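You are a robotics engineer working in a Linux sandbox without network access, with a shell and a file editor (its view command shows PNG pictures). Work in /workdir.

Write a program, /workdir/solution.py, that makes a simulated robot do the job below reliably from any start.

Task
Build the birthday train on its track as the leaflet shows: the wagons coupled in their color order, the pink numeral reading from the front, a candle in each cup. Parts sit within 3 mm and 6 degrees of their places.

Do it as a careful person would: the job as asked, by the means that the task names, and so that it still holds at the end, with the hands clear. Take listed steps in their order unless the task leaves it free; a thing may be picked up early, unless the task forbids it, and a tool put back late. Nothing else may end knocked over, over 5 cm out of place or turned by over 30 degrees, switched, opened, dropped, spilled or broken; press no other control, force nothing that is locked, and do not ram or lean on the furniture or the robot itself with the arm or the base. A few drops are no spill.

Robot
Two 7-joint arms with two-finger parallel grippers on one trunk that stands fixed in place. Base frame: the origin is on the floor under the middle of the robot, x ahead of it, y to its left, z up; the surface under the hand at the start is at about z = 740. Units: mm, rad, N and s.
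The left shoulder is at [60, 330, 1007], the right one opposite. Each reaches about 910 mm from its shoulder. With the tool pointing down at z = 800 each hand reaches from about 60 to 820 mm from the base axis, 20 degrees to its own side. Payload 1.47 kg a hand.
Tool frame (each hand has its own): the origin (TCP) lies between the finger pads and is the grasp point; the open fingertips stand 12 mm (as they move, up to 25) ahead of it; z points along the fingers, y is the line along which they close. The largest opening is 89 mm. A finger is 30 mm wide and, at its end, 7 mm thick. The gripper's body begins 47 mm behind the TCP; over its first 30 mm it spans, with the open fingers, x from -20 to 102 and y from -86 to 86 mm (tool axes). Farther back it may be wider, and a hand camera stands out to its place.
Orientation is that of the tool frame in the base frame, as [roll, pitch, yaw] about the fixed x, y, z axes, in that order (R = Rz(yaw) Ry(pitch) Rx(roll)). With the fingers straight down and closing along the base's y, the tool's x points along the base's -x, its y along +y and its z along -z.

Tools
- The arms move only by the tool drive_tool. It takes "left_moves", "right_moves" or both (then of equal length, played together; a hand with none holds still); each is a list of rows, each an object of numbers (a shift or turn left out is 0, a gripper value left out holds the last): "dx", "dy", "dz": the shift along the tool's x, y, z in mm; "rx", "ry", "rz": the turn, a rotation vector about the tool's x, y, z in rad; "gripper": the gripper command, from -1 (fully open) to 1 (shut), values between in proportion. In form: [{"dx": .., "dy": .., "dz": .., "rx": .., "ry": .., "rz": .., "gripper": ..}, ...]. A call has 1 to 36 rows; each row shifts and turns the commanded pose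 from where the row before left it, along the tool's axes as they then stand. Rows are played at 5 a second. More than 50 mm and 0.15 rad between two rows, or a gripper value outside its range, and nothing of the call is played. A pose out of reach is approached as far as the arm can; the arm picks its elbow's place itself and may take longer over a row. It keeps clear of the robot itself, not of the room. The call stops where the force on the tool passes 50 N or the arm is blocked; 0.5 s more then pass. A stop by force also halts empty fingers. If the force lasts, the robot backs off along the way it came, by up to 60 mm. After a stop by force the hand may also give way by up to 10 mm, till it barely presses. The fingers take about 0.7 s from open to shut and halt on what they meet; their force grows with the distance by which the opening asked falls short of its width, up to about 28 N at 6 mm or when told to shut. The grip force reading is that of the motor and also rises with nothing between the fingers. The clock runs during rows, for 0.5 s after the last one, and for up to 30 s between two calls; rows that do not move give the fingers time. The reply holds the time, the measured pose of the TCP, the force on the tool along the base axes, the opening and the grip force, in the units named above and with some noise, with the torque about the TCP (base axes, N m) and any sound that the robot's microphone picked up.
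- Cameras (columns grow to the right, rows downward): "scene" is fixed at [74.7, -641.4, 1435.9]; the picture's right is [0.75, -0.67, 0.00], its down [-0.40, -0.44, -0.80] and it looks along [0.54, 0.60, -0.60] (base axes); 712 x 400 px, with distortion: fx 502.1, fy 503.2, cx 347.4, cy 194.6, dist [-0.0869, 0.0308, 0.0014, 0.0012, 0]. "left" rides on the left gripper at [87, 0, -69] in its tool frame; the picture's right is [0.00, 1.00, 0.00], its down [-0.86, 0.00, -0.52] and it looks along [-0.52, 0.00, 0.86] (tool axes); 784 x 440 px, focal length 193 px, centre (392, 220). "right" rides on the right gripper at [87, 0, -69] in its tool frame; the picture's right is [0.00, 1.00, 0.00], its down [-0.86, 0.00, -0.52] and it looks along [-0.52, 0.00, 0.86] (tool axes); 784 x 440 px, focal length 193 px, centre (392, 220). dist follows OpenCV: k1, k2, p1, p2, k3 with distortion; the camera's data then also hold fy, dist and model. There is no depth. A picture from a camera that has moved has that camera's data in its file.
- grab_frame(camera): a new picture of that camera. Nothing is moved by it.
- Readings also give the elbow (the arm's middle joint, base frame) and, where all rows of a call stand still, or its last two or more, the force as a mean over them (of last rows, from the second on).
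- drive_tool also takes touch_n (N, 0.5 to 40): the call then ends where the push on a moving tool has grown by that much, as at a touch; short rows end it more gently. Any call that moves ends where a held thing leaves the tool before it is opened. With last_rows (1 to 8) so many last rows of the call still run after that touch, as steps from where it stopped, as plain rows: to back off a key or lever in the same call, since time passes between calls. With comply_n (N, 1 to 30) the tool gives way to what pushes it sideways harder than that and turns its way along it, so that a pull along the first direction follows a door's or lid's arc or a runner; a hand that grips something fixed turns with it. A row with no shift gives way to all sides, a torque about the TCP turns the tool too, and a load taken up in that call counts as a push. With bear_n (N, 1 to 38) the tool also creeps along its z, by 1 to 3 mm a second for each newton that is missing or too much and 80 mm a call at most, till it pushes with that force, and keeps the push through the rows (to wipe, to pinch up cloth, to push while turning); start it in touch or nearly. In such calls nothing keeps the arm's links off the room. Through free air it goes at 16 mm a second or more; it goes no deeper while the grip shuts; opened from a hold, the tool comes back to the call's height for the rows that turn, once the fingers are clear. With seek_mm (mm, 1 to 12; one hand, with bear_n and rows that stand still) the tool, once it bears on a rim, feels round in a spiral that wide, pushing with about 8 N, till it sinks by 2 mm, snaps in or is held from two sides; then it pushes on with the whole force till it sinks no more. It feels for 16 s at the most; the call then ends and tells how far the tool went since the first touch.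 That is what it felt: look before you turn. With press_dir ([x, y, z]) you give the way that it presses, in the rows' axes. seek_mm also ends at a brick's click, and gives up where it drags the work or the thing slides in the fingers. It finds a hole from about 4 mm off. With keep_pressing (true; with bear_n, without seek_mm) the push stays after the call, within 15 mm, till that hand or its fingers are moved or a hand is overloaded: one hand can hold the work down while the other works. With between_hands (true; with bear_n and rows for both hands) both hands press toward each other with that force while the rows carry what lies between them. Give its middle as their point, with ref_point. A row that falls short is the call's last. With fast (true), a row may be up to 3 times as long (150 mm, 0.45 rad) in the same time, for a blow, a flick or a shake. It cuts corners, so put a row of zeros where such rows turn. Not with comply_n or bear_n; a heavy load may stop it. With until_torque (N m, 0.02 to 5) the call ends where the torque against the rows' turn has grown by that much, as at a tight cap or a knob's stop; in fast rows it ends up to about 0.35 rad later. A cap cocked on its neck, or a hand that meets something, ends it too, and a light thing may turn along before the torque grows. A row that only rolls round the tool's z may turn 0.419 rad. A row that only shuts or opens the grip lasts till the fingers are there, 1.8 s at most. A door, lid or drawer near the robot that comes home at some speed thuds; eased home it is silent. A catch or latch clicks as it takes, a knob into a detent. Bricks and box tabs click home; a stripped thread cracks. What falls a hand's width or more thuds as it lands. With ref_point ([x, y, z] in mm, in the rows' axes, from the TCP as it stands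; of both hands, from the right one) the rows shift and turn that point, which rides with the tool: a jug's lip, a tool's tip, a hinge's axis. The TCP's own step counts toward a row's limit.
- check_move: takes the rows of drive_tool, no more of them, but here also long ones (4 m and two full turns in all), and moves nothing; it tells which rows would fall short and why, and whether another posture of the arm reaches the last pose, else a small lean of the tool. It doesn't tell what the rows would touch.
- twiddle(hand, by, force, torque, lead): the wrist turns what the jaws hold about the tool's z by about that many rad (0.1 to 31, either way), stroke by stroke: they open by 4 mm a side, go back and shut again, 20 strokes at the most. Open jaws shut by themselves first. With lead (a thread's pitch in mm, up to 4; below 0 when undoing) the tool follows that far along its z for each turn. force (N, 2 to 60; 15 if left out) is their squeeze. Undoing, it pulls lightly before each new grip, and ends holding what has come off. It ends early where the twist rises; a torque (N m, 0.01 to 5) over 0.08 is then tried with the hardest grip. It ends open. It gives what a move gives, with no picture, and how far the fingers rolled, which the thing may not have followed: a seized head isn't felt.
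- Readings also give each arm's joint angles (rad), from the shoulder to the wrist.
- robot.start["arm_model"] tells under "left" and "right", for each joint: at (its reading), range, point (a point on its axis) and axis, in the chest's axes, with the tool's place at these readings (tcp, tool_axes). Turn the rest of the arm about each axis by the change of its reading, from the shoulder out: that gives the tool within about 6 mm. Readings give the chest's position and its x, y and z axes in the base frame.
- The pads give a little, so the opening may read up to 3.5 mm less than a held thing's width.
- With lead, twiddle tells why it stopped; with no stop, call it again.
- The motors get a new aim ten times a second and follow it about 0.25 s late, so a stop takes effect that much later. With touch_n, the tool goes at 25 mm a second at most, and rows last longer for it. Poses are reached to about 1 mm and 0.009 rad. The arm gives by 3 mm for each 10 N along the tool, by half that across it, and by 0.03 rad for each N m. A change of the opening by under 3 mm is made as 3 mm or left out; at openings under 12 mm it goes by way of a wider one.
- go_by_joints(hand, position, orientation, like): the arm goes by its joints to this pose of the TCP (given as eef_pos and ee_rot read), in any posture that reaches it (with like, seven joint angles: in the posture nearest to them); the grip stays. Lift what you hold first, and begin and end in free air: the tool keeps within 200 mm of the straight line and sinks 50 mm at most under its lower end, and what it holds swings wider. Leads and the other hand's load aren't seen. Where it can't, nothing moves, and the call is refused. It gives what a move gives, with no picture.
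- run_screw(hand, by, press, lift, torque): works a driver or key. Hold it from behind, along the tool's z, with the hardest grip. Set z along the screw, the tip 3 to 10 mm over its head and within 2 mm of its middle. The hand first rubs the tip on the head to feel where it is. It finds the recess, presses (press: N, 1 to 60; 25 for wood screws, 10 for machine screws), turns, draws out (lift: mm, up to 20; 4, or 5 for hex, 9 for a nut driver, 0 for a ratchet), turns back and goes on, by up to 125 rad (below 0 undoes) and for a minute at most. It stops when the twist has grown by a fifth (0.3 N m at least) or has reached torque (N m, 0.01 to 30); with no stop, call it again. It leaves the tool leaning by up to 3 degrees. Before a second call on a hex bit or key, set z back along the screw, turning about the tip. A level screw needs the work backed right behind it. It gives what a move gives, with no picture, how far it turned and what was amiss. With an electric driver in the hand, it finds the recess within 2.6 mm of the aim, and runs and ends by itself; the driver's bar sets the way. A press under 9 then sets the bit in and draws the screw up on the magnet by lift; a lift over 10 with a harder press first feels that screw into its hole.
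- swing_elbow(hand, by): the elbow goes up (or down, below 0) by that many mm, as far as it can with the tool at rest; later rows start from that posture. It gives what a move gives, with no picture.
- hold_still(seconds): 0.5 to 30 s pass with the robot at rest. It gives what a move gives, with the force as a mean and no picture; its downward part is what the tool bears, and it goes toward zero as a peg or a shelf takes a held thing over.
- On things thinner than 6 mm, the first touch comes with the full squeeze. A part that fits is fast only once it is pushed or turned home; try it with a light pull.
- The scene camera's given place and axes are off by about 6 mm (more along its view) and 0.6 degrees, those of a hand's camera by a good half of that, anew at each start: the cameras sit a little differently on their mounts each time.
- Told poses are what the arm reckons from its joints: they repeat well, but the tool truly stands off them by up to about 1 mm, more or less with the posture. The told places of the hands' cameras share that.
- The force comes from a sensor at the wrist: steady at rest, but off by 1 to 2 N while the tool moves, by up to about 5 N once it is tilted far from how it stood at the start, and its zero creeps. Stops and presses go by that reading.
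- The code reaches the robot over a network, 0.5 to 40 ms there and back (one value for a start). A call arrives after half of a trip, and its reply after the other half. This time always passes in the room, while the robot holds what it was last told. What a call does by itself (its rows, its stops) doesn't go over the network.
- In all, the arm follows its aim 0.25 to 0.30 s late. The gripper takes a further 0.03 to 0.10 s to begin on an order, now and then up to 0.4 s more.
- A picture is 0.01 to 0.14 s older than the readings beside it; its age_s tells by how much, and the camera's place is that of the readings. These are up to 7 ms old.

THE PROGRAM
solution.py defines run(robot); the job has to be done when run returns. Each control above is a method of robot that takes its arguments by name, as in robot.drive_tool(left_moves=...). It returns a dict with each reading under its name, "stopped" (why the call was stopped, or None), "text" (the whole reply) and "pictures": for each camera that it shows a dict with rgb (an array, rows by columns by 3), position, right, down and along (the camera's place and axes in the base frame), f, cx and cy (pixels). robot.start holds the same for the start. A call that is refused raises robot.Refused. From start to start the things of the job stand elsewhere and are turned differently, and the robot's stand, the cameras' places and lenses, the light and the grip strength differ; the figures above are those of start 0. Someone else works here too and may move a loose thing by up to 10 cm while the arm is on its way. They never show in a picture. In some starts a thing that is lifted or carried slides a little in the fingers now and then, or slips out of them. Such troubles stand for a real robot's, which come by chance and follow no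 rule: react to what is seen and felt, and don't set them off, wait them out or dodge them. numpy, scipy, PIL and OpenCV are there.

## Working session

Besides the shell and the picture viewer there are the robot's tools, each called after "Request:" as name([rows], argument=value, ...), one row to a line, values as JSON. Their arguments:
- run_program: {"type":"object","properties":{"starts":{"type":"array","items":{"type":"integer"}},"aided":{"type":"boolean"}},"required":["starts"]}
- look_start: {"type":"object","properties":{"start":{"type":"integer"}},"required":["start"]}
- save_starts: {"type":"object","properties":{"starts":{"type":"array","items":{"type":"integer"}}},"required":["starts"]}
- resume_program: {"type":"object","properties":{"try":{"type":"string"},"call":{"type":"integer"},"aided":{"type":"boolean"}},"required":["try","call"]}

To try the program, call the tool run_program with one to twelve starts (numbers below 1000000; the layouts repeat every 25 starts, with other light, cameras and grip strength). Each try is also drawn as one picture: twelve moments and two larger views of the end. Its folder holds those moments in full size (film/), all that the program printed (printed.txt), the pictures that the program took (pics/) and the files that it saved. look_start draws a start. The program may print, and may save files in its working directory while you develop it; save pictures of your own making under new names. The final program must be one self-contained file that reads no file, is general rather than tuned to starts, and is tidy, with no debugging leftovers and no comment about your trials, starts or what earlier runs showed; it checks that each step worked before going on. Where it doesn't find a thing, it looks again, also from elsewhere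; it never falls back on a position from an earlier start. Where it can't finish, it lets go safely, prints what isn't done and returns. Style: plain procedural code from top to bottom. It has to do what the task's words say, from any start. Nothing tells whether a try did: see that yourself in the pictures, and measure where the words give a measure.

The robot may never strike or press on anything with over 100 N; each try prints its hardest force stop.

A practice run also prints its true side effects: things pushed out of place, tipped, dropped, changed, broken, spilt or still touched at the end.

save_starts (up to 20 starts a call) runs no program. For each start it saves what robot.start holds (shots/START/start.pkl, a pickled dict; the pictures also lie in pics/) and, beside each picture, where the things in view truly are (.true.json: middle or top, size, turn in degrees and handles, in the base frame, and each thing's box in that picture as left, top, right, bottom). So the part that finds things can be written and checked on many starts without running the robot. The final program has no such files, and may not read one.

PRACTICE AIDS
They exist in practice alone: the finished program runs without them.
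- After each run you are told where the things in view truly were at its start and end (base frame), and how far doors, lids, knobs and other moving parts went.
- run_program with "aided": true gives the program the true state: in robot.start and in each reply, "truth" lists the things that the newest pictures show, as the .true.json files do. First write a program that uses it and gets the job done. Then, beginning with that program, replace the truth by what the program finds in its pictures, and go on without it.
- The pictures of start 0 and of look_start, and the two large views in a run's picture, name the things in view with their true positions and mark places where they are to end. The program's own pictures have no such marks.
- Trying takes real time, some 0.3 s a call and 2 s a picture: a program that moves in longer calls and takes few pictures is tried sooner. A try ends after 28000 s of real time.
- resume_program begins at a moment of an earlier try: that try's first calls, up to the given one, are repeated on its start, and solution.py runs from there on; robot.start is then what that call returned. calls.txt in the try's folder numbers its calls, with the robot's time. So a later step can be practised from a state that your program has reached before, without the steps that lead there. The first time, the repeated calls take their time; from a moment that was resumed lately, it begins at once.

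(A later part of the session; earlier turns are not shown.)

```bash
cd /workdir && cat src/g_plan.py src/h_steps.py src/i_find.py
```

```text
# ---------------------------------------------------------------- choosing hand and grasp

# Where the pads take a part: the part's axis along which they close, the width there,
# the point between the pads, how far the fingertips reach past it, and a cost.
GRIPS = {'boiler': [('y', 32, (0, 0, 24.5), 7.5, 0), ('x', 56, (0, 0, 24.5), -7, 2)],
         'cab': [('y', 40, (0, 0, 44.5), 10.5, 0), ('y', 35.4, (0, 0, 16), 8, 1.5), ('z', 46, (0, 0, 23), 4, 3)],
         'stack': [('y', 25, (0, 0, 27), 8, 0), ('y', 15.5, (0, 0, 2), 4, 2), ('z', 31.3, (0, 0, 15.6), 4, 3)],
         'cup': [('y', 22, (0, 0, 15.5), 4.3, 0), ('y', 22, (0, 0, 18), 2.5, 1.5), ('y', 16.2, (0, 0, 1), 1.5, 2),
                 ('z', 20, (0, 0, 10), 4, 3)],
         'candle': [('y', 12, (0, 0, 52), 10, 0), ('y', 12, (0, 0, 20), 4, 2), ('z', 71, (0, 0, 35.5), 4, 3.5)],
         'numeral': [('y', 12, (3, 0, 40), 10, 0), ('x', 40, (0, 0, 27.5), 8, 0.5), ('z', 64, (8, 0, 32), 4, 3)],
         **dict.fromkeys(WAGONS, [('y', 40, (0, 0, 26), 4.5, 0),
                                  *(('x', 80, (0, y, z), 5, 2) for y in (-14, 14) for z in (17, 24))])}
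CLOSING = {'x': frame(yaw=90), 'y': frame(), 'z': frame(roll=90)}
# That point's offset from the pad's middle line, a limit to the fingertips' reach past it, and a cost.
PAD_PLACES = [(0, 99, 0), (7, 99, 0.5), (-7, 99, 0.5), (0, 3, 0.8), (4.5, 3, 0.9), (-4.5, 3, 0.9),
              (8, 3, 1.1), (-8, 3, 1.1), (12.5, 3, 1.6), (-12.5, 3, 1.6)]
PITCHES = [quarter + angle for quarter in range(0, 360, 90) for angle in (0, 10, 20, 35, 45, 55, 70, 80)]
HOVER = 45.0
SLACK = 9.0


@functools.lru_cache(maxsize=None)
def grasps(kind):
    """The tool's poses in the part's frame at which only the pads meet it, their widths and costs."""
    model, found = SHAPES[kind], []
    for (axis, width, point, depth, cost), pitch, flip, (side, limit, extra) in itertools.product(
            GRIPS[kind], PITCHES, (0, 180), PAD_PLACES):
        tool = (frame(*point) @ CLOSING[axis] @ frame(pitch=pitch) @ frame(yaw=flip, roll=180)
                @ frame(side, 0, min(depth, limit) - fingertip(width)))
        points = carry(tool, np.vstack(hand_points(width, width + SLACK)))
        if (depth_in(model, points[length(points - model['middle']) < model['radius'] + 1]) < -0.7).all():
            found.append((tool, width, cost + extra))
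    return tuple(map(np.array, zip(*found)))


def tool_costs(world, maps, hand, tools, widths):
    """How awkward each tool pose is for this hand; infinite where it is out of reach or meets something."""
    costs = np.full(len(tools), np.inf)
    tilt = np.degrees(np.arccos((-tools[:, 2, 2]).clip(-1, 1)))
    index = np.nonzero((tilt < 62) & (abs(tools[:, 2, 1]) < 0.55) & (tools[:, 1, 3] * HANDS[hand] > -330))[0]
    stretch, twist, bend, _ = posture(world['shoulder'][hand], frame(z=HOVER) @ tools[index])
    costs[index] = np.where((stretch < 640) & (stretch > 220) & (abs(twist) < 2.8) & (bend > 0.3),
                            (tilt[index] / 35) ** 2 + 6 * tools[index, 2, 1] ** 2 + np.maximum(stretch - 610, 0) / 40
                            + 2 * np.maximum(abs(twist) - 2.2, 0) + 3 * np.maximum(0.6 - bend, 0), np.inf)
    for banned_hand, banned in world['banned']:
        if banned_hand == hand:
            costs[(length((tools - banned)[:, :3, 3]) < 30) & ((tools * banned)[:, :3, :3].sum((1, 2)) > 2.95)] = np.inf
    for width in set(widths):
        index = np.nonzero(np.isfinite(costs) & (widths == width))[0]
        room = clearance(world, maps, hand, tools[index], width, width + SLACK)
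        costs[index] += np.where(room > 1.2, 0.15 * np.maximum(3 - room, 0), np.inf)
    return costs


def grasp_costs(world, maps, kind, poses):
    """For each hand and grasp: the least cost over these poses of the part, and which pose gives it."""
    tools, widths, _ = grasps(kind)
    everywhere = (np.array(poses)[:, None] @ tools).reshape(-1, 4, 4)
    costs = np.array([tool_costs(world, maps, hand, everywhere, np.tile(widths, len(poses))) for hand in HANDS])
    costs = costs.reshape(2, len(poses), -1)
    return costs.min(1), costs.argmin(1)


def free_spots(world, maps, kind, near):
    """A few open places on the table, close to the points given."""
    bare = (maps['fingers'] == 0) & (cv2.morphologyEx(world['bare'], cv2.MORPH_CLOSE, square(91)) > 0)
    room = cv2.distanceTransform(bare.astype(np.uint8), cv2.DIST_L2, 3)
    spots = np.array(list(itertools.product(range(300, 700, 20), range(-480, 481, 20))), float)
    spare = room[cells(spots)] - SHAPES[kind]['radius']
    costs = sum(length(spots - point[:2]) for point in near) / 500 - np.minimum(spare, 110) / 80
    chosen = []
    for index in np.argsort(costs):
        if spare[index] > 25 and len(chosen) < 6 and all(length(spots[index] - spot) > 110 for spot, _ in chosen):
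            chosen.append((spots[index], costs[index] - costs.min()))
    return chosen


def stopovers(world, maps, kind, pose, goal):
    """Poses in which the part may be set down on its way, with their costs."""
    rests = RESTS[kind][:1] if pose[2, 2] > 0.8 else RESTS[kind]
    return [(resting(kind, rest, yaw, *spot), cost + (rest != (0, 0)))
            for spot, cost in free_spots(world, maps, kind, (pose[:3, 3], goal[:3, 3]))
            for rest in rests for yaw in distinct_yaws(kind, rest, 30)]


def rough_plan(world, maps, thing):
    """A pinch from above at any turn, good enough to lift the part out of a tight spot."""
    kind, pose = thing['kind'], thing['pose']
    middle, options = carry(pose, SHAPES[kind]['solids'][0][1].mean(0)), []
    for heading, lean, side, depth in itertools.product(range(0, 360, 10), (0, 20, 40), range(-12, 13, 6), (0, 2, 4)):
        across = carry(inverse(frame(*middle, heading)) @ pose, SHAPES[kind]['points'])[:, 1]
        width = np.ceil(np.ptp(across))
        tool = (frame(*middle, heading) @ hand_pose(0, (across.min() + across.max()) / 2, 0, 0, lean)
                @ frame(side, 0, depth - fingertip(min(width, 89))))
        options.append((tool, min(width, 89), np.inf if width > 80 else width / 30 + abs(side) / 6 - depth / 2))
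    tools, widths, grip_costs = map(np.array, zip(*options))
    total = np.array([tool_costs(world, maps, hand, tools, widths) + grip_costs for hand in HANDS])
    side, best = np.unravel_index(total.argmin(), total.shape)
    if not np.isfinite(total[side, best]):
        world['banned'] = []
        lose(world, thing, 'the fingers have no room round it')
    grasp = inverse(pose) @ tools[best]
    return dict(hand=list(HANDS)[side], width=widths[best], grasp=grasp, approach=grasp, target=pose, leg='rough')


def plan_transfer(world, thing, goal):
    """The first leg of the cheapest way to get the part to its goal.

    A round part that stands on its head is first tipped over, just above the table.
    """
    kind, pose = thing['kind'], thing['pose']
    maps = obstacle_maps(world, thing)
    on_head = kind in ROUND and pose[2, 2] < -0.8
    for spot, _ in free_spots(world, maps, kind, [pose[:3, 3]])[:1] if on_head else []:
        goal = resting(kind, (105, 0), 0, *spot, TABLE + 8)
    tools, widths, grip_costs = grasps(kind)
    sources = look_alikes(kind, pose)
    if kind == 'boiler':
        pivot = frame(*GRIPS[kind][0][2])
        sources += [pose @ pivot @ frame(roll=roll) @ inverse(pivot) for roll in (-20, -13, -7, 7, 13, 20)]
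    at_source, source_index = grasp_costs(world, maps, kind, sources)
    places = [goal]
    costs, choices = ([found] for found in grasp_costs(world, maps, kind, look_alikes(kind, goal)))
    onward = np.array(costs)
    if (at_source + costs[0] + grip_costs).min() > 6:
        extras = [0]
        for place, extra in stopovers(world, maps, kind, pose, goal):
            for column, entry in zip((places, extras, costs, choices),
                                     (place, extra, *grasp_costs(world, maps, kind, look_alikes(kind, place, 30)))):
                column.append(entry)
        costs, remaining = np.array(costs), np.append(0, np.full(len(places) - 1, np.inf))
        for _ in range(4):
            onward = costs + remaining[:, None, None]
            remaining[1:] = ((costs + onward.min(0) + grip_costs).min((1, 2)) + extras + 4)[1:]
    total = at_source + onward.min(0) + grip_costs
    for side, hand in enumerate(HANDS):
        away = length((world['aim'][hand] - home(world, hand))[:3, 3]) > 10
        total[side] += abs(pose[1, 3] + goal[1, 3] - 2 * world['shoulder'][hand][1]) / 2000 - 0.15 * away
    side, grasp = np.unravel_index(total.argmin(), total.shape)
    if not np.isfinite(total[side, grasp]):
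        return rough_plan(world, maps, thing)
    place = onward[:, side, grasp].argmin()
    source = sources[source_index[side, grasp]]
    thing['pose'] = nearest_alike(kind, pose, source)
    return dict(hand=list(HANDS)[side], width=widths[grasp], grasp=tools[grasp],
                approach=inverse(thing['pose']) @ source @ tools[grasp], leg='stopover' if place or on_head else 'last',
                target=look_alikes(kind, places[place], 30 if place else 15)[choices[place][side, grasp]])


def checked_plan(world, thing, goal):
    """A plan whose whole way the robot confirms."""
    for trial in range(12):
        plan = plan_transfer(world, thing, goal)
        hand = plan['hand']
        use_hand(world, hand)
        take, give = thing['pose'] @ plan['approach'], plan['target'] @ plan['grasp']
        there = [raised(take, HOVER + 10), take, raised(take, HOVER)]
        if in_reach(world, hand, [*there, raised(give, HOVER + 10), give]):
            return plan
        if length((world['aim'][hand] - home(world, hand))[:3, 3]) > 10 and trial == 0:
            park(world, hand)
        else:
            world['banned'].append((hand, give if in_reach(world, hand, there) else take))
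    raise Setback('no way there is in reach')


# ---------------------------------------------------------------- the leaflet's steps

LOOSE = ['purple', 'blue', 'orange', 'boiler', 'cab', 'numeral', 'stack'] + ['cup'] * 4
CANDLE_SEATS = [frame(x, 0, 6) for x in (-75, -25, 25, 75)]


def leaflet():
    """Each step: the part, its place, and the earlier step whose part takes it (None for the track and chassis)."""
    steps = []

    def add(name, kind, on, x, z):
        steps.append(dict(name=name, kind=kind, on=on, offset=frame(x, 0, z), tries=0))
        return steps[-1]

    boiler = add('boiler', 'boiler', None, -19.6, 33.7)
    add('cab', 'cab', None, 32, 42)
    add('smoke stack', 'stack', boiler, -15.7, 42.7)
    wagons = [add(f'{kind} wagon', kind, None, 114 + 102 * i, 12) for i, kind in enumerate(WAGONS)]
    add('numeral', 'numeral', wagons[0], 0, 22)
    cups = [add(f'cup {i + 1}', 'cup', wagon_step, x, 22)
            for i, (wagon_step, x) in enumerate(itertools.product(wagons[1:], (-22, 22)))]
    for i, cup in enumerate(cups):
        add(f'candle {i + 1}', 'candle', cup, 0, 5)
    return steps


def new_thing(kind):
    """lead is where to look if its pose is in doubt, step the step that placed it, parent what it sits on."""
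    return dict(kind=kind, pose=None, lead=None, step=None, parent=None)


def things_of(world, kind):
    return [thing for thing in world['things'] if thing['kind'] == kind]


def part_of(world, step):
    """The thing that this step has put in place, if any."""
    return next((thing for thing in world['things'] if thing['step'] is step), None)


def base_of(world, step):
    return things_of(world, 'track')[0] if step['on'] is None else part_of(world, step['on'])


def support_of(world, step):
    """The thing whose hole, peg or pin takes this step's part; None while that isn't in place itself."""
    if step['kind'] in WAGONS[1:]:
        ahead = things_of(world, WAGONS[WAGONS.index(step['kind']) - 1])[0]
        return ahead if ahead['step'] else None
    return base_of(world, step)


def place_of(world, step):
    """Where the step's part belongs. A wagon follows the pin ahead sideways, and lengthwise only beyond its play."""
    base, support = base_of(world, step)['pose'], support_of(world, step)
    place = frame(*carry(base, step['offset'][:3, 3]), np.degrees(np.arctan2(base[1, 0], base[0, 0])))
    if step['kind'] in WAGONS[1:] and support:
        along, across, _ = carry(inverse(place) @ support['pose'], (51, 0, 0)) + [51, 0, 0]
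        place = place @ frame(along - np.clip(along, -1.2, 1.2), 0.6 * across)
    return place


def is_at(kind, pose, place):
    distance, angle = apart(kind, pose, place)
    return distance < 2.8 and angle < 5.5


def open_steps(world):
    return [step for step in world['steps'] if not part_of(world, step)]


def ready_steps(world, kind):
    """The open steps that could take a part of this kind now."""
    return [step for step in open_steps(world) if step['kind'] == kind and support_of(world, step)]


# ---------------------------------------------------------------- keeping track of the things

# Survey poses for the left hand, as x, y, heading and lean; the right hand mirrors them.
SURVEYS = [[(380, 390, 0, 5), (600, 390, 0, 20), (600, 130, 0, 20), (380, 130, 0, 5)],
           [(300, 430, 90, 25), (560, 430, 90, 25), (600, 200, 70, 10), (560, -20, -90, 10), (290, 60, -90, 15)]]
# Search scores that settle it or leave it possible.
SURE, POSSIBLE = 0.7, 0.45
# The share of an outline that confirms a pose, and the one that shows a part to be in its seat.
CONFIRMED, SEATED = 0.4, 0.55
# How far a part may be off its seat. Along the line of sight the rack tells better than a candle where that stands.
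SEAT_SPREAD = (1.5, 1.5, 0.7, 2, 2, 2)
RACK_SPREAD = (0.05, 1.2, 0.05, 0.05, 0.05, 0.05)


def relocate(world, thing, pose):
    """Gives a thing a new pose, and moves along what sits on it."""
    for child in known_things(world):
        if child['parent'] is thing:
            relocate(world, child, pose @ inverse(thing['pose']) @ child['pose'])
    thing['pose'] = pose


def doubt(world, thing):
    """Notes that a part, and what sits on it, has to be looked for again."""
    for child in known_things(world):
        if child['parent'] is thing:
            doubt(world, child)
    thing.update(lead=middle_of(thing['kind'], thing['pose']), parent=None, step=None)


def usual_spread(world, thing, views):
    """How far a thing's pose may be off.

    How the track stands lengthwise shows only at the chassis: from close by while its rear is bare, or from all sides.
    """
    if thing['kind'] == 'track':
        near = sum(length((view['tool'] - thing['pose'])[:2, 3]) < 130 for view in views)
        shown = near >= (3 if things_of(world, 'cab')[0]['step'] else 1)
        return 2.0 if shown else 0.02, 2.0, 0.7, 0.05, 0.05, 0.4
    if thing['parent'] is None:
        return 2.0, 2.0, 0.7, 0.05, 0.05, 1.2
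    play_room = 1.5 if thing['kind'] in WAGONS else 0.7
    return play_room, play_room, 0.3, 0.05, 0.05, 1.2


def refresh(world, thing, views, spread=None):
    """Fits a thing, after what it sits on, to new views. Tells how well they confirm it, or 0 if they don't."""
    if thing['parent'] is not None:
        refresh(world, thing['parent'], views)
    kind, held = thing['kind'], world['held']
    others = shapes_of(known_things(world, thing))
    if held:
        others.append((SHAPES[held['thing']['kind']], views[-1]['tool'] @ held['pose']))
    about = thing['pose'] if kind == 'track' else level_frame(thing['pose'][:3, 3], views[-1]['tool'])
    if thing['parent'] and thing['parent']['kind'] == 'rack':
        spread = RACK_SPREAD
    pose, quality = fit(views, kind, thing['pose'], spread or usual_spread(world, thing, views), others, about)
    if quality < CONFIRMED:
        return 0.0
    relocate(world, thing, nearest_alike(kind, pose, thing['pose']))
    return quality


def survey_pictures(world, hand, stations):
    use_hand(world, hand)
    set_gap(world, hand, 89)
    taken = []
    for x, y, heading, lean in stations:
        if attempt(travel, world, hand, hand_pose(x, y * HANDS[hand], TABLE + 260, heading * HANDS[hand], lean)):
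            taken.append((world['robot'].grab_frame(camera=hand)['pictures'][hand], tool_pose(world, hand)))
    return taken


def survey(world, stations):
    """Views of the whole table from both hands. The first ones also calibrate the cameras."""
    views = []
    for hand in reversed(HANDS):
        taken = survey_pictures(world, hand, stations)
        if taken and world['mount_quality'][hand] < 0.8:
            mount, quality = calibrate([picture for picture, _ in taken])
            if quality > world['mount_quality'][hand]:
                world['mount'][hand], world['mount_quality'][hand] = mount, quality
        views += [make_view(picture, tool, world['mount'][hand], 89) for picture, tool in taken]
    world['bare'] |= bare_table(views)
    world['surroundings'] = surroundings(world['bare'], known_things(world))
    return views


def search_table(world, views, kind, others, tumbled=False, near=None):
    def allowed(place):
        on_table = place[0] > 150 and world['surroundings'][cells(place)] < 110
        return on_table and (near is None or length((place - near)[:2]) < 260)

    return search(views, kind, shapes_of(others), allowed, tumbled)


def find_fixture(world, thing, views):
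    """Confirms the track or the rack where it was, or else searches the views for it."""
    kind, known = thing['kind'], thing['pose'] is not None
    if known and refresh(world, thing, views):
        return
    found = search_table(world, views, kind, [other for other in known_things(world, thing) if not other['parent']])
    if not found or found[0][0] < (SEATED if known else POSSIBLE):
        return
    if known:
        return relocate(world, thing, nearest_alike(kind, found[0][1], thing['pose']))
    thing['pose'] = found[0][1]
    for candle, seat in zip(things_of(world, 'candle'), CANDLE_SEATS * (kind == 'rack')):
        if candle['pose'] is None:
            candle.update(pose=thing['pose'] @ seat, parent=thing)


def take_stock(world, stations, leave_out=None):
    """Surveys the table for the track, the rack and all missing parts. Returns the views that it took."""
    views = survey(world, stations)
    for kind in FIXTURES:
        find_fixture(world, things_of(world, kind)[0], views)
    for kind in dict.fromkeys([*LOOSE, 'candle']):
        missing = [thing for thing in things_of(world, kind) if thing['pose'] is None and thing is not leave_out]
        for thing, (score, pose) in zip(missing, missing and search_table(world, views, kind, known_things(world))):
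            if score > POSSIBLE:
                thing.update(pose=pose, lead=None if score > SURE and pose[2, 2] > 0.999 else middle_of(kind, pose))
    world['surroundings'] = surroundings(world['bare'], known_things(world))
    return views


def look_around(world, place):
    """Views of a place from three sides, with the hand that is nearer."""
    hand = min(HANDS, key=lambda name: length(world['shoulder'][name] - place))
    use_hand(world, hand)
    set_gap(world, hand, 89)
    outward = place[:2] - world['shoulder'][hand][:2]
    spot = world['shoulder'][hand][:2] + unit(outward) * np.clip(length(outward), 300, 640)
    bearing = np.degrees(np.arctan2(outward[1], outward[0]))
    turns = (110, 0, -110) if wrist_twist(world, hand) < 0 else (-110, 0, 110)
    return [look(world, hand) for turn in turns
            if attempt(travel, world, hand, hand_pose(*spot, TABLE + 160, bearing + turn, 12))]


def neighbours(world, place, reach):
    """The known things that come within reach of a place, seen from above."""
    return [thing for thing in known_things(world)
            if length((carry(thing['pose'], box_round(thing['kind'])) - place)[:, :2]).min() < reach]


def free_seats(world, kind):
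    """The pose, parent and step that a part of this kind would have in each free seat of the train or the rack."""
    seats = [dict(pose=place_of(world, step), parent=base_of(world, step), step=step)
             for step in ready_steps(world, kind)]
    rack = things_of(world, 'rack')[0]
    if kind == 'candle' and rack['pose'] is not None:
        seats += [dict(pose=rack['pose'] @ seat, parent=rack, step=None) for seat in CANDLE_SEATS]
    taken = [thing['pose'] for thing in known_things(world) if thing['kind'] == kind]
    return [seat for seat in seats if all(length((seat['pose'] - pose)[:3, 3]) > 8 for pose in taken)]


def look_closely(world, kind, place, follow_up=True):
    """The score and pose of the best match for a lost part round a place, and the views that show it."""
    views = look_around(world, place)
    for thing in neighbours(world, place, 100):
        if thing['kind'] in FIXTURES:
            find_fixture(world, thing, views)
    for thing in neighbours(world, place, 200):
        if thing['kind'] not in FIXTURES:
            refresh(world, thing, views)
    others = known_things(world)
    seated = [fit(views, kind, seat['pose'], SEAT_SPREAD, shapes_of(others)) for seat in free_seats(world, kind)
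              if length((seat['pose'][:3, 3] - place)[:2]) < 150]
    found = [(quality + 0.15, pose) for pose, quality in seated if quality > SEATED]
    for tumbled in (False, True):
        if all(score < 0.82 for score, _ in found):
            found += search_table(world, views, kind, others, tumbled, place)
    score, pose = best_first([*found, (0.0, None)])[0]
    if follow_up and pose is not None and length((middle_of(kind, pose) - place)[:2]) > 110:
        return best_first([(score - 0.1, pose, views), look_closely(world, kind, middle_of(kind, pose), False)])[0]
    return score, pose, views


def find_again(world, thing):
    """Looks closely where a part was last. If that doesn't settle it, surveys the table for more leads."""
    kind, leads = thing['kind'], [] if thing['lead'] is None else [thing['lead']]
    thing.update(pose=None, lead=None)
    best = (0.0, None, [])
    for stations in [None, *SURVEYS]:
        if stations:
            views = take_stock(world, stations, thing)
            leads = [middle_of(kind, pose) for _, pose in search_table(world, views, kind, known_things(world))]
        for lead in leads[:3]:
            if best[0] < SURE:
                best = best_first([best, look_closely(world, kind, lead)])[0]
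        if best[0] > (POSSIBLE if stations else SURE):
            break
    else:
        raise Impasse(f'the {kind} part is nowhere to be seen')
    _, pose, views = best
    thing.update(next((seat for seat in free_seats(world, kind) if is_at(kind, pose, seat['pose'])), dict(pose=pose)))
    for other in neighbours(world, middle_of(kind, pose), 120):
        if other is not thing and other['kind'] not in FIXTURES and not refresh(world, other, views):
            doubt(world, other)
```

```bash
cd /workdir && cat src/j_handle.py src/k_task.py; cat mk.sh trace_tail.py
```

```text
# ---------------------------------------------------------------- picking up and setting down

# How far over its seat a part first meets the rim, peg or pin that takes it.
ENTRY = {'boiler': 8, 'cab': 14, 'stack': 10.5, 'numeral': 8, 'cup': 8, 'candle': 15,
         **dict.fromkeys(WAGONS, 10.2)}
# Where to try when it doesn't go in: along and across the camera's line of sight.
TAPS = [(0, 0), (0, 0), (0.6, 0), (-0.6, 0), (0, 0.5), (0, -0.5), (0, 0), (1.1, 0), (-1.1, 0), (0.6, 0.6),
        (-0.6, -0.6), (0.6, -0.6), (-0.6, 0.6), (0, 1), (0, -1), (1.7, 0), (-1.7, 0), (0, 0), (1.2, 0.8),
        (-1.2, -0.8), (1.2, -0.8), (-1.2, 0.8), (2.5, 0), (-2.5, 0)]


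def lose(world, thing, reason):
    doubt(world, thing)
    raise Setback(reason)


def sight(world, thing, view):
    """Fits the part to a view from close above, and gives up the plan if it isn't as expected."""
    kind, before = thing['kind'], thing['pose']
    upright = before[2, 2] > 0.999
    spread = (3, 3, 0.7, 0.05, 0.05, 4) if upright and thing['parent'] is None else (2.5, 2.5, 1, 3, 3, 3)
    if not refresh(world, thing, [view], spread):
        lose(world, thing, 'it is no longer there')
    if kind in (*WAGONS, 'boiler') and upright:
        others = shapes_of(known_things(world, thing))
        this_way, other_way = (fit([view], kind, thing['pose'] @ frame(yaw=yaw), spread, others)[1] for yaw in (0, 180))
        if other_way > this_way + 0.04:
            lose(world, thing, 'it points the other way')


def pick_up(world, thing, plan):
    kind, hand, width = thing['kind'], plan['hand'], plan['width']
    maps = obstacle_maps(world, thing)
    take = thing['pose'] @ plan['approach']
    opening = next((width + spare for spare in (26, 18)
                    if clearance(world, maps, hand, take[None], width, width + spare)[0] > 1.2), width + SLACK)
    travel(world, hand, raised(take, HOVER))
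    set_gap(world, hand, opening)
    views = [look(world, hand)]
    sight(world, thing, views[0])

    take = thing['pose'] @ plan['approach']
    move(world, hand, raised(take, HOVER - 12))
    touched = lower(world, hand, HOVER - 12, 4, 5)
    if touched and world['aim'][hand][2, 3] - take[2, 3] > 3:
        world['banned'].append((hand, take))
        lose(world, thing, 'the fingers met something on the way down')
    if touched:
        move(world, hand, raised(world['aim'][hand], 1.5))
    views.append(look(world, hand))
    before = thing['pose']
    tilt = 0.05 if before[2, 2] > 0.999 else 2
    confirmed = refresh(world, thing, views[1:], (2, 2, 0.3, tilt, tilt, 2))
    if not confirmed or apart(kind, thing['pose'], before)[0] > 3.5:
        lose(world, thing, 'it was moved')
    refresh(world, thing, views, (1, 1, 0.7, tilt, tilt, 1.5))
    take = thing['pose'] @ plan['approach']
    take = raised(take, world['aim'][hand][2, 3] - take[2, 3])
    if length((take - world['aim'][hand])[:3, 3]) > 0.8 or length(turn_between(take, world['aim'][hand])) > 0.02:
        move(world, hand, take)

    set_gap(world, hand, 0)
    if plan['leg'] == 'rough':
        world['banned'].append((hand, take))
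        width = np.clip(finger_gap(world, hand) + 1, 10, width)
    if not width - 4 < finger_gap(world, hand) < width + 2.5:
        world['banned'].append((hand, take))
        set_gap(world, hand, opening)
        lose(world, thing, 'the fingers closed on something else')
    in_hand, planned = inverse(tool_pose(world, hand)) @ thing['pose'], inverse(plan['grasp'])
    pivot = carry(in_hand, GRIPS[kind][0][2])
    if kind != 'boiler':
        in_hand = turned(in_hand, turn_between(in_hand, planned) * [1, 0, 1], pivot)
    centring = (carry(planned, GRIPS[kind][0][2]) - pivot)[1]
    world['held'] = dict(thing=thing, hand=hand, width=width, pose=shifted(in_hand, (0, centring, 0)))
    thing.update(pose=None, parent=None, step=None)


def check_grip(world, view):
    """Measures how the part sits in the fingers: as it was, sagged under its weight, or slid some other way."""
    held = world['held']
    kind, tool = held['thing']['kind'], view['tool']
    believed, others = tool @ held['pose'], shapes_of(known_things(world))
    pads = level_frame(carry(tool, (0, 0, fingertip(held['width']) - 6)), tool)
    roll = 4 if kind in ('boiler', 'cab') else 1
    results = []
    for sag, spread, penalty in ((0, (0.3, 0.3, 0.3, roll / 2, 0.5, 0.5), 0), (4, (0.5, 0.3, 3.5, roll, 3, 0.5), 0.08),
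                                 (0, (2.5, 0.4, 4, roll, 8, 0.7), 0.2)):
        pose, quality = fit([view], kind, raised(believed, -sag), spread, others, pads)
        results.append((quality - penalty, pose))
    held['pose'] = inverse(tool) @ nearest_alike(kind, best_first(results)[0][1], believed)


def hold_at(world, pose):
    """The tool pose that puts the held part at this pose."""
    return pose @ inverse(world['held']['pose'])


def height_left(world, target):
    held = world['held']
    return (tool_pose(world, held['hand']) @ held['pose'] - target)[2, 3]


def let_go(world):
    held = world['held']
    hand, thing = held['hand'], held['thing']
    thing['pose'] = tool_pose(world, hand) @ held['pose']
    world['held'] = None
    set_gap(world, hand, held['width'] + SLACK)
    move(world, hand, raised(world['aim'][hand], HOVER), 12)


def set_down(world, target, margin=8):
    """Sets the held part on the table, feeling its way down from margin over it."""
    hand, thing = world['held']['hand'], world['held']['thing']
    travel(world, hand, hold_at(world, raised(target, margin + 6)))
    check_grip(world, look(world, hand))
    move(world, hand, hold_at(world, raised(target, margin)))
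    lower(world, hand, margin + 12, 1.5, 3)
    let_go(world)
    thing['pose'] = target
    if target[2, 2] < 0.999:
        doubt(world, thing)


def put_away(world):
    """Sets the held part down on the nearest free spot that suits the present grasp."""
    held = world['held']
    hand, kind = held['hand'], held['thing']['kind']
    maps, now = obstacle_maps(world), world['aim'][hand] @ held['pose']
    places = [(alike, cost + length(turn_between(alike, now)) / 3)
              for place, cost in stopovers(world, maps, kind, now, now) for alike in look_alikes(kind, place)]
    tools = np.array([hold_at(world, place) for place, _ in places]).reshape(-1, 4, 4)
    costs = tool_costs(world, maps, hand, tools, np.full(len(tools), held['width'])) + [cost for _, cost in places]
    for index in np.argsort(costs)[:10]:
        if np.isfinite(costs[index]) and in_reach(world, hand, [raised(tools[index], HOVER), tools[index]]):
            set_down(world, places[index][0], 35)
            return doubt(world, held['thing'])
    put_down_here(world)


def put_down_here(world):
    """Lowers the held part onto whatever is below, and lets go."""
    hand, thing = world['held']['hand'], world['held']['thing']
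    lower(world, hand, world['aim'][hand][2, 3] - TABLE, 3, 3)
    thing['lead'] = world['aim'][hand][:3, 3]
    let_go(world)


def seat(world, step, planned):
    """Brings the held part over its place, and feels it in."""
    hand, kind = world['held']['hand'], step['kind']
    entry, support = ENTRY[kind], support_of(world, step)

    def aim_by_eye():
        view = look(world, hand)
        if not refresh(world, support, [view]):
            world['train_in_doubt'] = True
            raise Setback('its place is not as expected')
        check_grip(world, view)
        return nearest_alike(kind, place_of(world, step), planned)

    travel(world, hand, hold_at(world, raised(planned, entry + 16)))
    target = aim_by_eye()
    for count, (along, across) in enumerate(TAPS):
        if count % 6 == 0:
            move(world, hand, hold_at(world, raised(target, entry + 6)))
            target = aim_by_eye()
        above = hold_at(world, raised(target, entry + 3)) @ frame(along, across)
        move(world, hand, above)
        lower(world, hand, entry + 7, 1.5, 3)
        if 2.5 < height_left(world, target) < entry - 2:
            lower(world, hand, height_left(world, target) + 3, 1.5, 8)
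        if height_left(world, target) < 2.5:
            return
        move(world, hand, raised(world['aim'][hand], entry + 3 - height_left(world, target)))
    raise Setback('it does not go in')


# ---------------------------------------------------------------- the job

def sits_right(world, thing, views):
    """Whether the views show the part in its place."""
    kind, step = thing['kind'], thing['step']
    relocate(world, thing, nearest_alike(kind, place_of(world, step), thing['pose']))
    return refresh(world, thing, views, SEAT_SPREAD) > SEATED and is_at(kind, thing['pose'], place_of(world, step))


def check_train(world):
    """Looks along the whole train, and reopens the steps whose parts aren't in their places."""
    track = things_of(world, 'track')[0]
    for x, kinds in ((50, ('boiler', 'cab', 'stack', 'purple', 'numeral')), (267, ('blue', 'orange', 'cup', 'candle'))):
        views = look_around(world, carry(track['pose'], (x, 0, 40)))
        if not refresh(world, track, views):
            take_stock(world, SURVEYS[0])
            views = look_around(world, carry(track['pose'], (x, 0, 40)))
        for step in world['steps']:
            thing = part_of(world, step)
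            if thing and step['kind'] in kinds and not sits_right(world, thing, views):
                print(f"{step['name']}: it may have left its place")
                doubt(world, thing)
    world['train_in_doubt'] = False


def choose_part(world, step):
    """A part for the step: a missing one first, then one from the table, then one from the rack; the nearest."""
    def order(thing):
        place = thing['lead'] if thing['pose'] is None else thing['pose'][:3, 3]
        return (thing['pose'] is not None and thing['lead'] is None, thing['parent'] is not None,
                0 if place is None else length(place - place_of(world, step)[:3, 3]))

    return min((thing for thing in things_of(world, step['kind']) if thing['step'] is None), key=order)


def work_on(world, step):
    """One leg of a step: finds the part, or takes it to its place or to where it can be gripped better."""
    thing = choose_part(world, step)
    if thing['pose'] is None or thing['lead'] is not None:
        return find_again(world, thing)
    plan = checked_plan(world, thing, place_of(world, step))
    pick_up(world, thing, plan)
    if plan['leg'] == 'rough':
        return put_away(world)
    if plan['leg'] == 'stopover':
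        return set_down(world, plan['target'])
    seat(world, step, plan['target'])
    let_go(world)
    thing.update(step=step, parent=base_of(world, step))
    world['banned'] = []
    if not sits_right(world, thing, [look(world, plan['hand'])]):
        lose(world, thing, 'it may not sit right')


def recover(world):
    """Gets both hands empty and up after a setback."""
    for _ in range(3):
        if world['held']:
            attempt(put_away, world)
    if world['held']:
        attempt(put_down_here, world)
    for hand in HANDS:
        if world['aim'][hand][2, 3] < TABLE + 150:
            attempt(move, world, hand, raised(world['aim'][hand], HOVER), 12)


def build(world):
    """Works on the first open step until none is left."""
    while open_steps(world):
        step = open_steps(world)[0]
        step['tries'] += 1
        if step['tries'] > 24:
            raise Impasse(f"too many setbacks with the {step['name']}")
        try:
            if world['train_in_doubt']:
                check_train(world)
            else:
                work_on(world, step)
        except Setback as setback:
            print(f"{step['name']}: {setback}")
            recover(world)


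def new_world(robot):
    chest = np.array(robot.start['chest position'])
    world = dict(robot=robot, state=robot.start, steps=leaflet(), held=None, banned=[], train_in_doubt=False,
                 things=[new_thing(kind) for kind in [*FIXTURES, *LOOSE] + ['candle'] * 4],
                 shoulder={hand: chest + robot.start['arm_model'][hand]['point'][1] for hand in HANDS},
                 mount=dict.fromkeys(HANDS, CAMERA_MOUNT), mount_quality=dict.fromkeys(HANDS, 0.0),
                 bare=np.zeros(MAP_SIZE, np.uint8), surroundings=np.zeros(MAP_SIZE, np.uint8))
    world['aim'] = {hand: tool_pose(world, hand) for hand in HANDS}
    return world


def begin(world):
    """Brings the arms into a known posture and finds the things."""
    for hand in [hand for hand in HANDS if not settle_posture(world, hand)]:
        park(world, hand)
    for stations in SURVEYS:
        if any(thing['pose'] is None for thing in world['things']):
            take_stock(world, stations)
    if things_of(world, 'track')[0]['pose'] is None:
        raise Impasse('the track is nowhere to be seen')


def run(robot):
    world = new_world(robot)
    try:
        begin(world)
        build(world)
        for _ in range(2):
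            check_train(world)
            if not open_steps(world):
                break
            build(world)
    except (Impasse, Setback, robot.Refused) as trouble:
        print('Giving up:', trouble)
        recover(world)
    park(world, 'left')
    attempt(travel, world, 'right', hand_pose(420, -80, TABLE + 300, 0, 30))
    undone = [step['name'] for step in open_steps(world)]
    print('Not done: ' + ', '.join(undone) if undone else 'The train is built.')
#!/bin/bash
# mk.sh [final]
cd /workdir
cat src/*.py > cur.py
if [ "$1" = final ]; then cp cur.py solution.py; else cat cur.py trace_tail.py > solution.py; fi
python3 -m py_compile solution.py && wc -l solution.py


# ================= development tracing (not part of the final program) =================
import pickle as _pickle, time as _time, traceback as _tb
_LOG = open('trace.txt', 'w'); _W = {}; _VIEWS = []; _FITS = []; _TRUTH = {}
_NAME = {'train track': 'track', 'engine boiler': 'boiler', 'smoke stack': 'stack', 'engine cab': 'cab', 'purple wagon': 'purple',
         'blue wagon': 'blue', 'orange wagon': 'orange', 'number four': 'numeral', 'candle cup': 'cup', 'birthday candle': 'candle'}
def _T(*a):
    print('%7.1f' % _W.get('clock', 0), *a, file=_LOG, flush=True)
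def _P(p):
    if p is None: return 'None'
    e = Rotation.from_matrix(p[:3, :3]).as_euler('xyz', degrees=True)
    return '(%.1f %.1f %.1f | y%.1f p%.1f r%.1f)' % (*p[:3, 3], e[2], e[1], e[0])
def _true(kind, pose):
    c = [t for t in _W.get('truth', []) if _NAME.get(t['name']) == kind]
    if not c or pose is None: return ''
    m = carry(pose, {'track': (165, 0, 0), 'boiler': (-2.5, 0, 26.5)}.get(kind, SHAPES[kind]['middle']))
    t = min(c, key=lambda t: length(np.array(t['centre']) - m))
    d = m - t['centre']
    return ' TRUE err(%.1f %.1f %.1f) yaw %s' % (*d, t.get('yaw'))
class _Robot:
    def __init__(s, r): s.r = r; s.start = r.start; s.Refused = r.Refused; s.n = 0; _W['truth'] = r.start.get('truth', [])
    def __getattr__(s, name):
        def call(**k):
            s.n += 1
            try: r = getattr(s.r, name)(**k)
            except s.r.Refused as e:
                _T('   #%d %s REFUSED %s' % (s.n, name, e)); raise
            _W['clock'] = r.get('clock', _W.get('clock', 0))
            if r.get('truth'): _W['truth'] = r['truth']
            if name == 'drive_tool':
                h = 'left' if 'left_moves' in k else 'right'; rows = k[h + '_moves']
                _T('   #%d %s %d rows %s -> %s gap %.1f F %s %s' % (s.n, h, len(rows), {a: b for a, b in k.items() if 'moves' not in a} or rows[-1].get('gripper', ''),
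                   np.round(r[h + '_eef_pos'], 1), r[h + '_finger_gap'], np.round(r[h + '_force'], 1), r['stopped'] or ''),
                   *[l for l in r['text'].split('\n') if 'sound' in l.lower() or 'heard' in l.lower()])
            elif name == 'check_move': _T('   #%d check: %s' % (s.n, r['text'][:150].replace('\n', ' ')))
            elif name == 'go_by_joints': _T('   #%d joints %s %s' % (s.n, k['hand'], np.round(r[k['hand'] + '_joint angles'], 2)), r['stopped'] or '')
            else: _T('   #%d %s' % (s.n, name), k)
            return r
        return call
def _wrap(name, after=None, before=None):
    f = globals()[name]
    def g(*a, **k):
        if before: _T(name, before(*a, **k))
        t = _time.process_time()
        r = f(*a, **k)
        if after: _T(' ', name, after(r, *a, **k), '[%.1fs]' % (_time.process_time() - t))
        return r
    globals()[name] = g
def _mv(r, picture, tool, mount, gap):
    r['id'] = len(_VIEWS); _VIEWS.append(1)
    ok, png = cv2.imencode('.png', np.asarray(picture['rgb']))
    _pickle.dump(dict(png=png, f=picture['f'], cx=picture['cx'], cy=picture['cy'], tool=tool, mount=mount, gap=gap, truth=_W.get('truth')), open('view%03d.pkl' % r['id'], 'wb'))
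    return 'v%d %s' % (r['id'], _P(tool))
_wrap('make_view', _mv)
def _names(others):
    kinds = {id(m): k for k, m in SHAPES.items()}
    return [(kinds[id(m)], p) for m, p in others]
_fit = fit; _depth = [0]
def fit(views, kind, guess, spread, others=(), about=None):
    r = _fit(views, kind, guess, spread, others, about)
    if not _depth[0]:
        _FITS.append(dict(views=[v['id'] for v in views], kind=kind, guess=guess, spread=spread, others=_names(others), about=about, result=r))
        d = r[0][:3, 3] - guess[:3, 3]
        _T('    fit%d %s v%s q%.2f %s moved(%.1f %.1f %.1f) %.1fdeg%s' % (len(_FITS) - 1, kind, [v['id'] for v in views], r[1], _P(r[0]), *d, np.degrees(length(turn_between(guess, r[0]))), _true(kind, r[0])))
    return r
_search = search
def search(views, kind, others, allowed, *a, **k):
    _depth[0] += 1; t = _time.process_time()
    r = _search(views, kind, others, allowed, *a, **k)
    _depth[0] -= 1
    _FITS.append(dict(views=[v['id'] for v in views], kind=kind, others=_names(others), result=r))
    _T('    search%d %s v%s [%.1fs]' % (len(_FITS) - 1, kind, [v['id'] for v in views], _time.process_time() - t))
    for s, p in r[:6]: _T('        %.2f %s%s' % (s, _P(p), _true(kind, p)))
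    return r
_wrap('calibrate', lambda r, p: 'q%.2f %s' % (r[1], _P(r[0])))
_wrap('plan_transfer', lambda r, w, t, g: '%s %s final=%s w%s take%s give%s' % (t['kind'], r['hand'], r['leg'] == 'last', r['width'], _P(t['pose'] @ r['approach']), _P(r['target'] @ r['grasp'])))
_wrap('work_on', before=lambda w, s: '========== ' + s['name'])
for _n in ('rough_plan', 'pick_up', 'set_down', 'put_away', 'seat', 'let_go', 'take_stock', 'look_around', 'find_again', 'recover'):
    _wrap(_n, before=lambda *a, **k: '')
_wrap('lower', lambda r, w, h, *a, **k: '%s %s' % (r, a))
_wrap('height_left', lambda r, *a: '%.1f' % r)
_wrap('sits_right', lambda r, w, t, *a: '%s %s' % (r, np.round(apart(t['kind'], t['pose'], place_of(w, t['step'])), 1)))
_init = Setback.__init__
def _si(s, *a):
    _T('!!!!! SETBACK', *a); Exception.__init__(s, *a)
Setback.__init__ = _si
_run = run
def run(robot):
    t = _time.time()
    try: _run(_Robot(robot))
    except Exception:
        _T(_tb.format_exc()); print(_tb.format_exc()[-1200:])
    _pickle.dump(_FITS, open('fits.pkl', 'wb'))
    print('clock %.0f real %.0f' % (_W.get('clock', 0), _time.time() - t))
```

```bash
cd /workdir && ls runs | tail -14; f=runs/019_start25/trace.txt; n=$(grep -n "========== numeral" $f | head -1 | cut -d: -f1); sed -n "$n,+75p" $f | cut -c1-190
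```

```text
018_start7
018_start9
019_start10
019_start11
019_start19
019_start22
019_start24
019_start25
019_start27
019_start3
019_start30
019_start33
019_start37
019_start39
  211.8 work_on ========== numeral
  211.8   plan_transfer numeral right final=True w12 take(614.8 -369.3 794.4 | y24.7 p10.0 r180.0) give(528.8 145.8 828.1 | y-89.9 p10.0 r180.0) [0.2s]
  217.5    #126 left 24 rows  -> [341.6 460.4 999.7] gap 49.6 F [ 0.2 -0.1  0. ] 
  218.5    #127 joints left [-0.17 -0.6  -0.22  2.47 -0.13  1.26  0.12] 
  218.5    #128 check: every row is in reach
  218.5 pick_up 
  222.7    #129 right 18 rows  -> [ 614.6 -368.9  839.2] gap 88.7 F [ 0.2  0.1 -0.6] 
  223.8    #130 right 1 rows 0.14414414414414412 -> [ 614.6 -368.9  839.2] gap 38.1 F [ 0.3  0.2 -0.5] 
  223.8    #131 grab_frame {'camera': 'right'}
  223.8   make_view v38 (614.6 -368.9 839.2 | y24.8 p10.0 r-179.9) [0.1s]
  223.8     fit103 numeral v[38] q0.97 (610.3 -371.6 739.7 | y22.8 p0.0 r-0.0) moved(0.5 0.0 -0.3) 1.9deg TRUE err(-1.7 -0.6 -0.3) yaw 24.0
  224.8    #132 right 2 rows  -> [ 615.7 -369.3  826.6] gap 38.1 F [ 0.2  0.  -0.3] 
  227.2    #133 right 9 rows {'touch_n': 5} -> [ 615.7 -369.3  794. ] gap 37.6 F [ 0.2  0.1 -0.3] 
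  227.2   lower False (33.0, 4, 5) [0.0s]
  227.2    #134 grab_frame {'camera': 'right'}
  227.2   make_view v39 (615.7 -369.3 794.0 | y22.8 p10.1 r-179.8) [0.1s]
  227.2     fit104 numeral v[39] q0.91 (610.2 -371.7 739.5 | y22.8 p0.0 r-0.0) moved(-0.1 -0.0 -0.2) 0.0deg TRUE err(-1.8 -0.7 -0.5) yaw 24.0
  227.2     fit105 numeral v[38, 39] q0.93 (609.9 -371.8 739.1 | y22.4 p0.0 r-0.0) moved(-0.3 -0.1 -0.4) 0.3deg TRUE err(-2.1 -0.8 -0.9) yaw 24.0
  228.5    #135 right 1 rows 1.0 -> [ 615.7 -369.2  794.3] gap 12.1 F [ 0.   0.2 -0.2] 
  228.5 seat 
  236.2    #136 right 36 rows  -> [529.2 144.5 852.4] gap 12.1 F [ 0.1 -0.3 -0.2] 
  237.4    #137 right 3 rows  -> [528.8 144.9 852.8] gap 12.1 F [ 0.  -0.2  0. ] 
  237.4    #138 grab_frame {'camera': 'right'}
  237.4   make_view v40 (528.8 144.9 852.8 | y-89.9 p10.1 r-179.9) [0.1s]
  237.4     fit106 track v[40] q0.93 (527.8 266.2 739.1 | y-90.0 p0.0 r0.0) moved(-1.1 0.0 -0.1) 0.1deg TRUE err(-0.1 -0.8 -29.0) yaw -90.0
  237.4     fit107 purple v[40] q0.90 (527.8 152.3 751.6 | y-89.9 p-0.0 r-0.4) moved(0.1 1.0 -0.1) 0.1deg TRUE err(-0.1 0.5 -0.5) yaw -90.0
  237.4     fit108 numeral v[40] q0.99 (528.8 151.3 797.6 | y-90.0 p0.2 r-0.0) moved(-0.1 -0.0 -0.1) 0.2deg TRUE err(-0.2 1.2 -1.4) yaw -90.0
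  237.4     fit109 numeral v[40] q0.99 (528.8 151.3 797.6 | y-90.0 p0.3 r-0.0) moved(-0.1 -0.0 3.9) 0.2deg TRUE err(-0.2 1.2 -1.4) yaw -90.0
  237.4     fit110 numeral v[40] q0.99 (528.8 151.2 798.0 | y-90.0 p0.8 r-0.1) moved(-0.1 -0.2 0.4) 0.7deg TRUE err(-0.2 0.8 -1.0) yaw -90.0
  238.5    #139 right 2 rows  -> [527.7 146.1 842.3] gap 12.1 F [ 0.2  0.1 -0.3] 
  238.5    #140 grab_frame {'camera': 'right'}
  238.5   make_view v41 (527.7 146.1 842.3 | y-89.9 p9.7 r-180.0) [0.1s]
  238.5     fit111 track v[41] q0.94 (527.9 266.2 738.9 | y-89.9 p0.0 r0.0) moved(0.2 0.0 -0.2) 0.1deg TRUE err(0.2 -0.8 -29.2) yaw -90.0
  238.5     fit112 purple v[41] q0.94 (528.1 152.2 751.3 | y-90.0 p-0.0 r-0.4) moved(-0.0 -0.2 -0.1) 0.1deg TRUE err(0.2 0.3 -0.8) yaw -90.0
  238.5     fit113 numeral v[41] q0.97 (527.5 152.2 787.1 | y-90.0 p-0.1 r-0.2) moved(-0.1 0.0 0.0) 0.1deg TRUE err(-0.4 1.2 -0.9) yaw -90.0
  238.5     fit114 numeral v[41] q0.97 (527.5 152.2 787.1 | y-90.0 p0.0 r-0.2) moved(-0.1 0.0 4.1) 0.2deg TRUE err(-0.4 1.1 -0.9) yaw -90.0
  238.5     fit115 numeral v[41] q0.98 (527.6 152.0 787.5 | y-90.0 p0.4 r-0.1) moved(-0.0 -0.1 0.5) 0.6deg TRUE err(-0.3 0.8 -0.5) yaw -90.0
  239.7    #141 right 2 rows  -> [528.6 145.9 839.1] gap 12.1 F [ 0.3  0.  -0.4] 
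  241.2    #142 right 10 rows {'touch_n': 3} -> [528.8 145.9 836. ] gap 12.1 F [ 0.2 -0.1 -0.1] stopped in row 5 (right hand): the force on the tool changed by as much as was asked; the comm
  241.2   lower True (15, 1.5, 3) [0.0s]
  241.2   height_left 7.5 [0.0s]
  241.2   height_left 7.5 [0.0s]
  241.2   height_left 7.5 [0.0s]
  242.1    #143 right 2 rows  -> [528.4 145.5 839.2] gap 12.1 F [ 0.1  0.  -0.2] 
  243.1    #144 right 2 rows  -> [528.4 145.6 839.2] gap 12.1 F [ 0.1  0.  -0.1] 
  244.7    #145 right 10 rows {'touch_n': 3} -> [528.3 145.9 835.9] gap 12.1 F [ 0.1 -0.1  0.4] stopped in row 6 (right hand): the force on the tool changed by as much as was asked; the comm
  244.7   lower True (15, 1.5, 3) [0.0s]
  244.7   height_left 7.4 [0.0s]
  244.7   height_left 7.4 [0.0s]
  244.7   height_left 7.4 [0.0s]
  245.6    #146 right 2 rows  -> [528.2 145.7 840.1] gap 12.1 F [-0.2  0.1 -0.3] 
  246.6    #147 right 2 rows  -> [528.2 145.6 839. ] gap 12.1 F [ 0.1  0.  -0.4] 
  248.1    #148 right 10 rows {'touch_n': 3} -> [528.  146.  836.2] gap 12.1 F [ 0.  -0.1  0. ] stopped in row 5 (right hand): the force on the tool changed by as much as was asked; the comm
  248.1   lower True (15, 1.5, 3) [0.0s]
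  248.1   height_left 7.7 [0.0s]
  248.1   height_left 7.7 [0.0s]
  248.1   height_left 7.7 [0.0s]
  249.1    #149 right 2 rows  -> [528.2 145.8 839. ] gap 12.1 F [ 0.  -0.1 -0.3] 
  250.0    #150 right 2 rows  -> [528.5 146.9 839.9] gap 12.1 F [ 0.1  0.1 -0.4] 
  251.4    #151 right 10 rows {'touch_n': 3} -> [528.9 147.1 836.3] gap 12.1 F [ 0.1 -0.3  0.7] stopped in row 4 (right hand): the force on the tool changed by as much as was asked; the comm
  251.4   lower True (15, 1.5, 3) [0.0s]
  251.4   height_left 7.8 [0.0s]
  251.4   height_left 7.8 [0.0s]
  251.4   height_left 7.8 [0.0s]
  252.3    #152 right 2 rows  -> [528.6 146.9 839.4] gap 12.1 F [-0.2 -0.4  0. ] 
  253.3    #153 right 2 rows  -> [527.7 146.5 839.4] gap 12.1 F [-0.2  0.5 -0.1] 
  254.9    #154 right 10 rows {'touch_n': 3} -> [527.6 146.  836.2] gap 12.1 F [ 0.1 -0.3  0.5] stopped in row 6 (right hand): the force on the tool changed by as much as was asked; the comm
  254.9   lower True (15, 1.5, 3) [0.0s]
  254.9   height_left 7.7 [0.0s]
  254.9   height_left 7.7 [0.0s]
  254.9   height_left 7.7 [0.0s]
  255.9    #155 right 2 rows  -> [527.4 146.2 839. ] gap 12.1 F [-0.2 -0.1  0. ] 
  256.8    #156 right 2 rows  -> [528.6 145.7 839.8] gap 12.1 F [ 0.2 -0.3 -0.4] 
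  258.4    #157 right 10 rows {'touch_n': 3} -> [528.6 146.  836.2] gap 12.1 F [0.1 0.1 0.5] stopped in row 5 (right hand): the force on the tool changed by as much as was asked; the command
  258.4   lower True (15, 1.5, 3) [0.0s]
  258.4   height_left 7.7 [0.0s]
```

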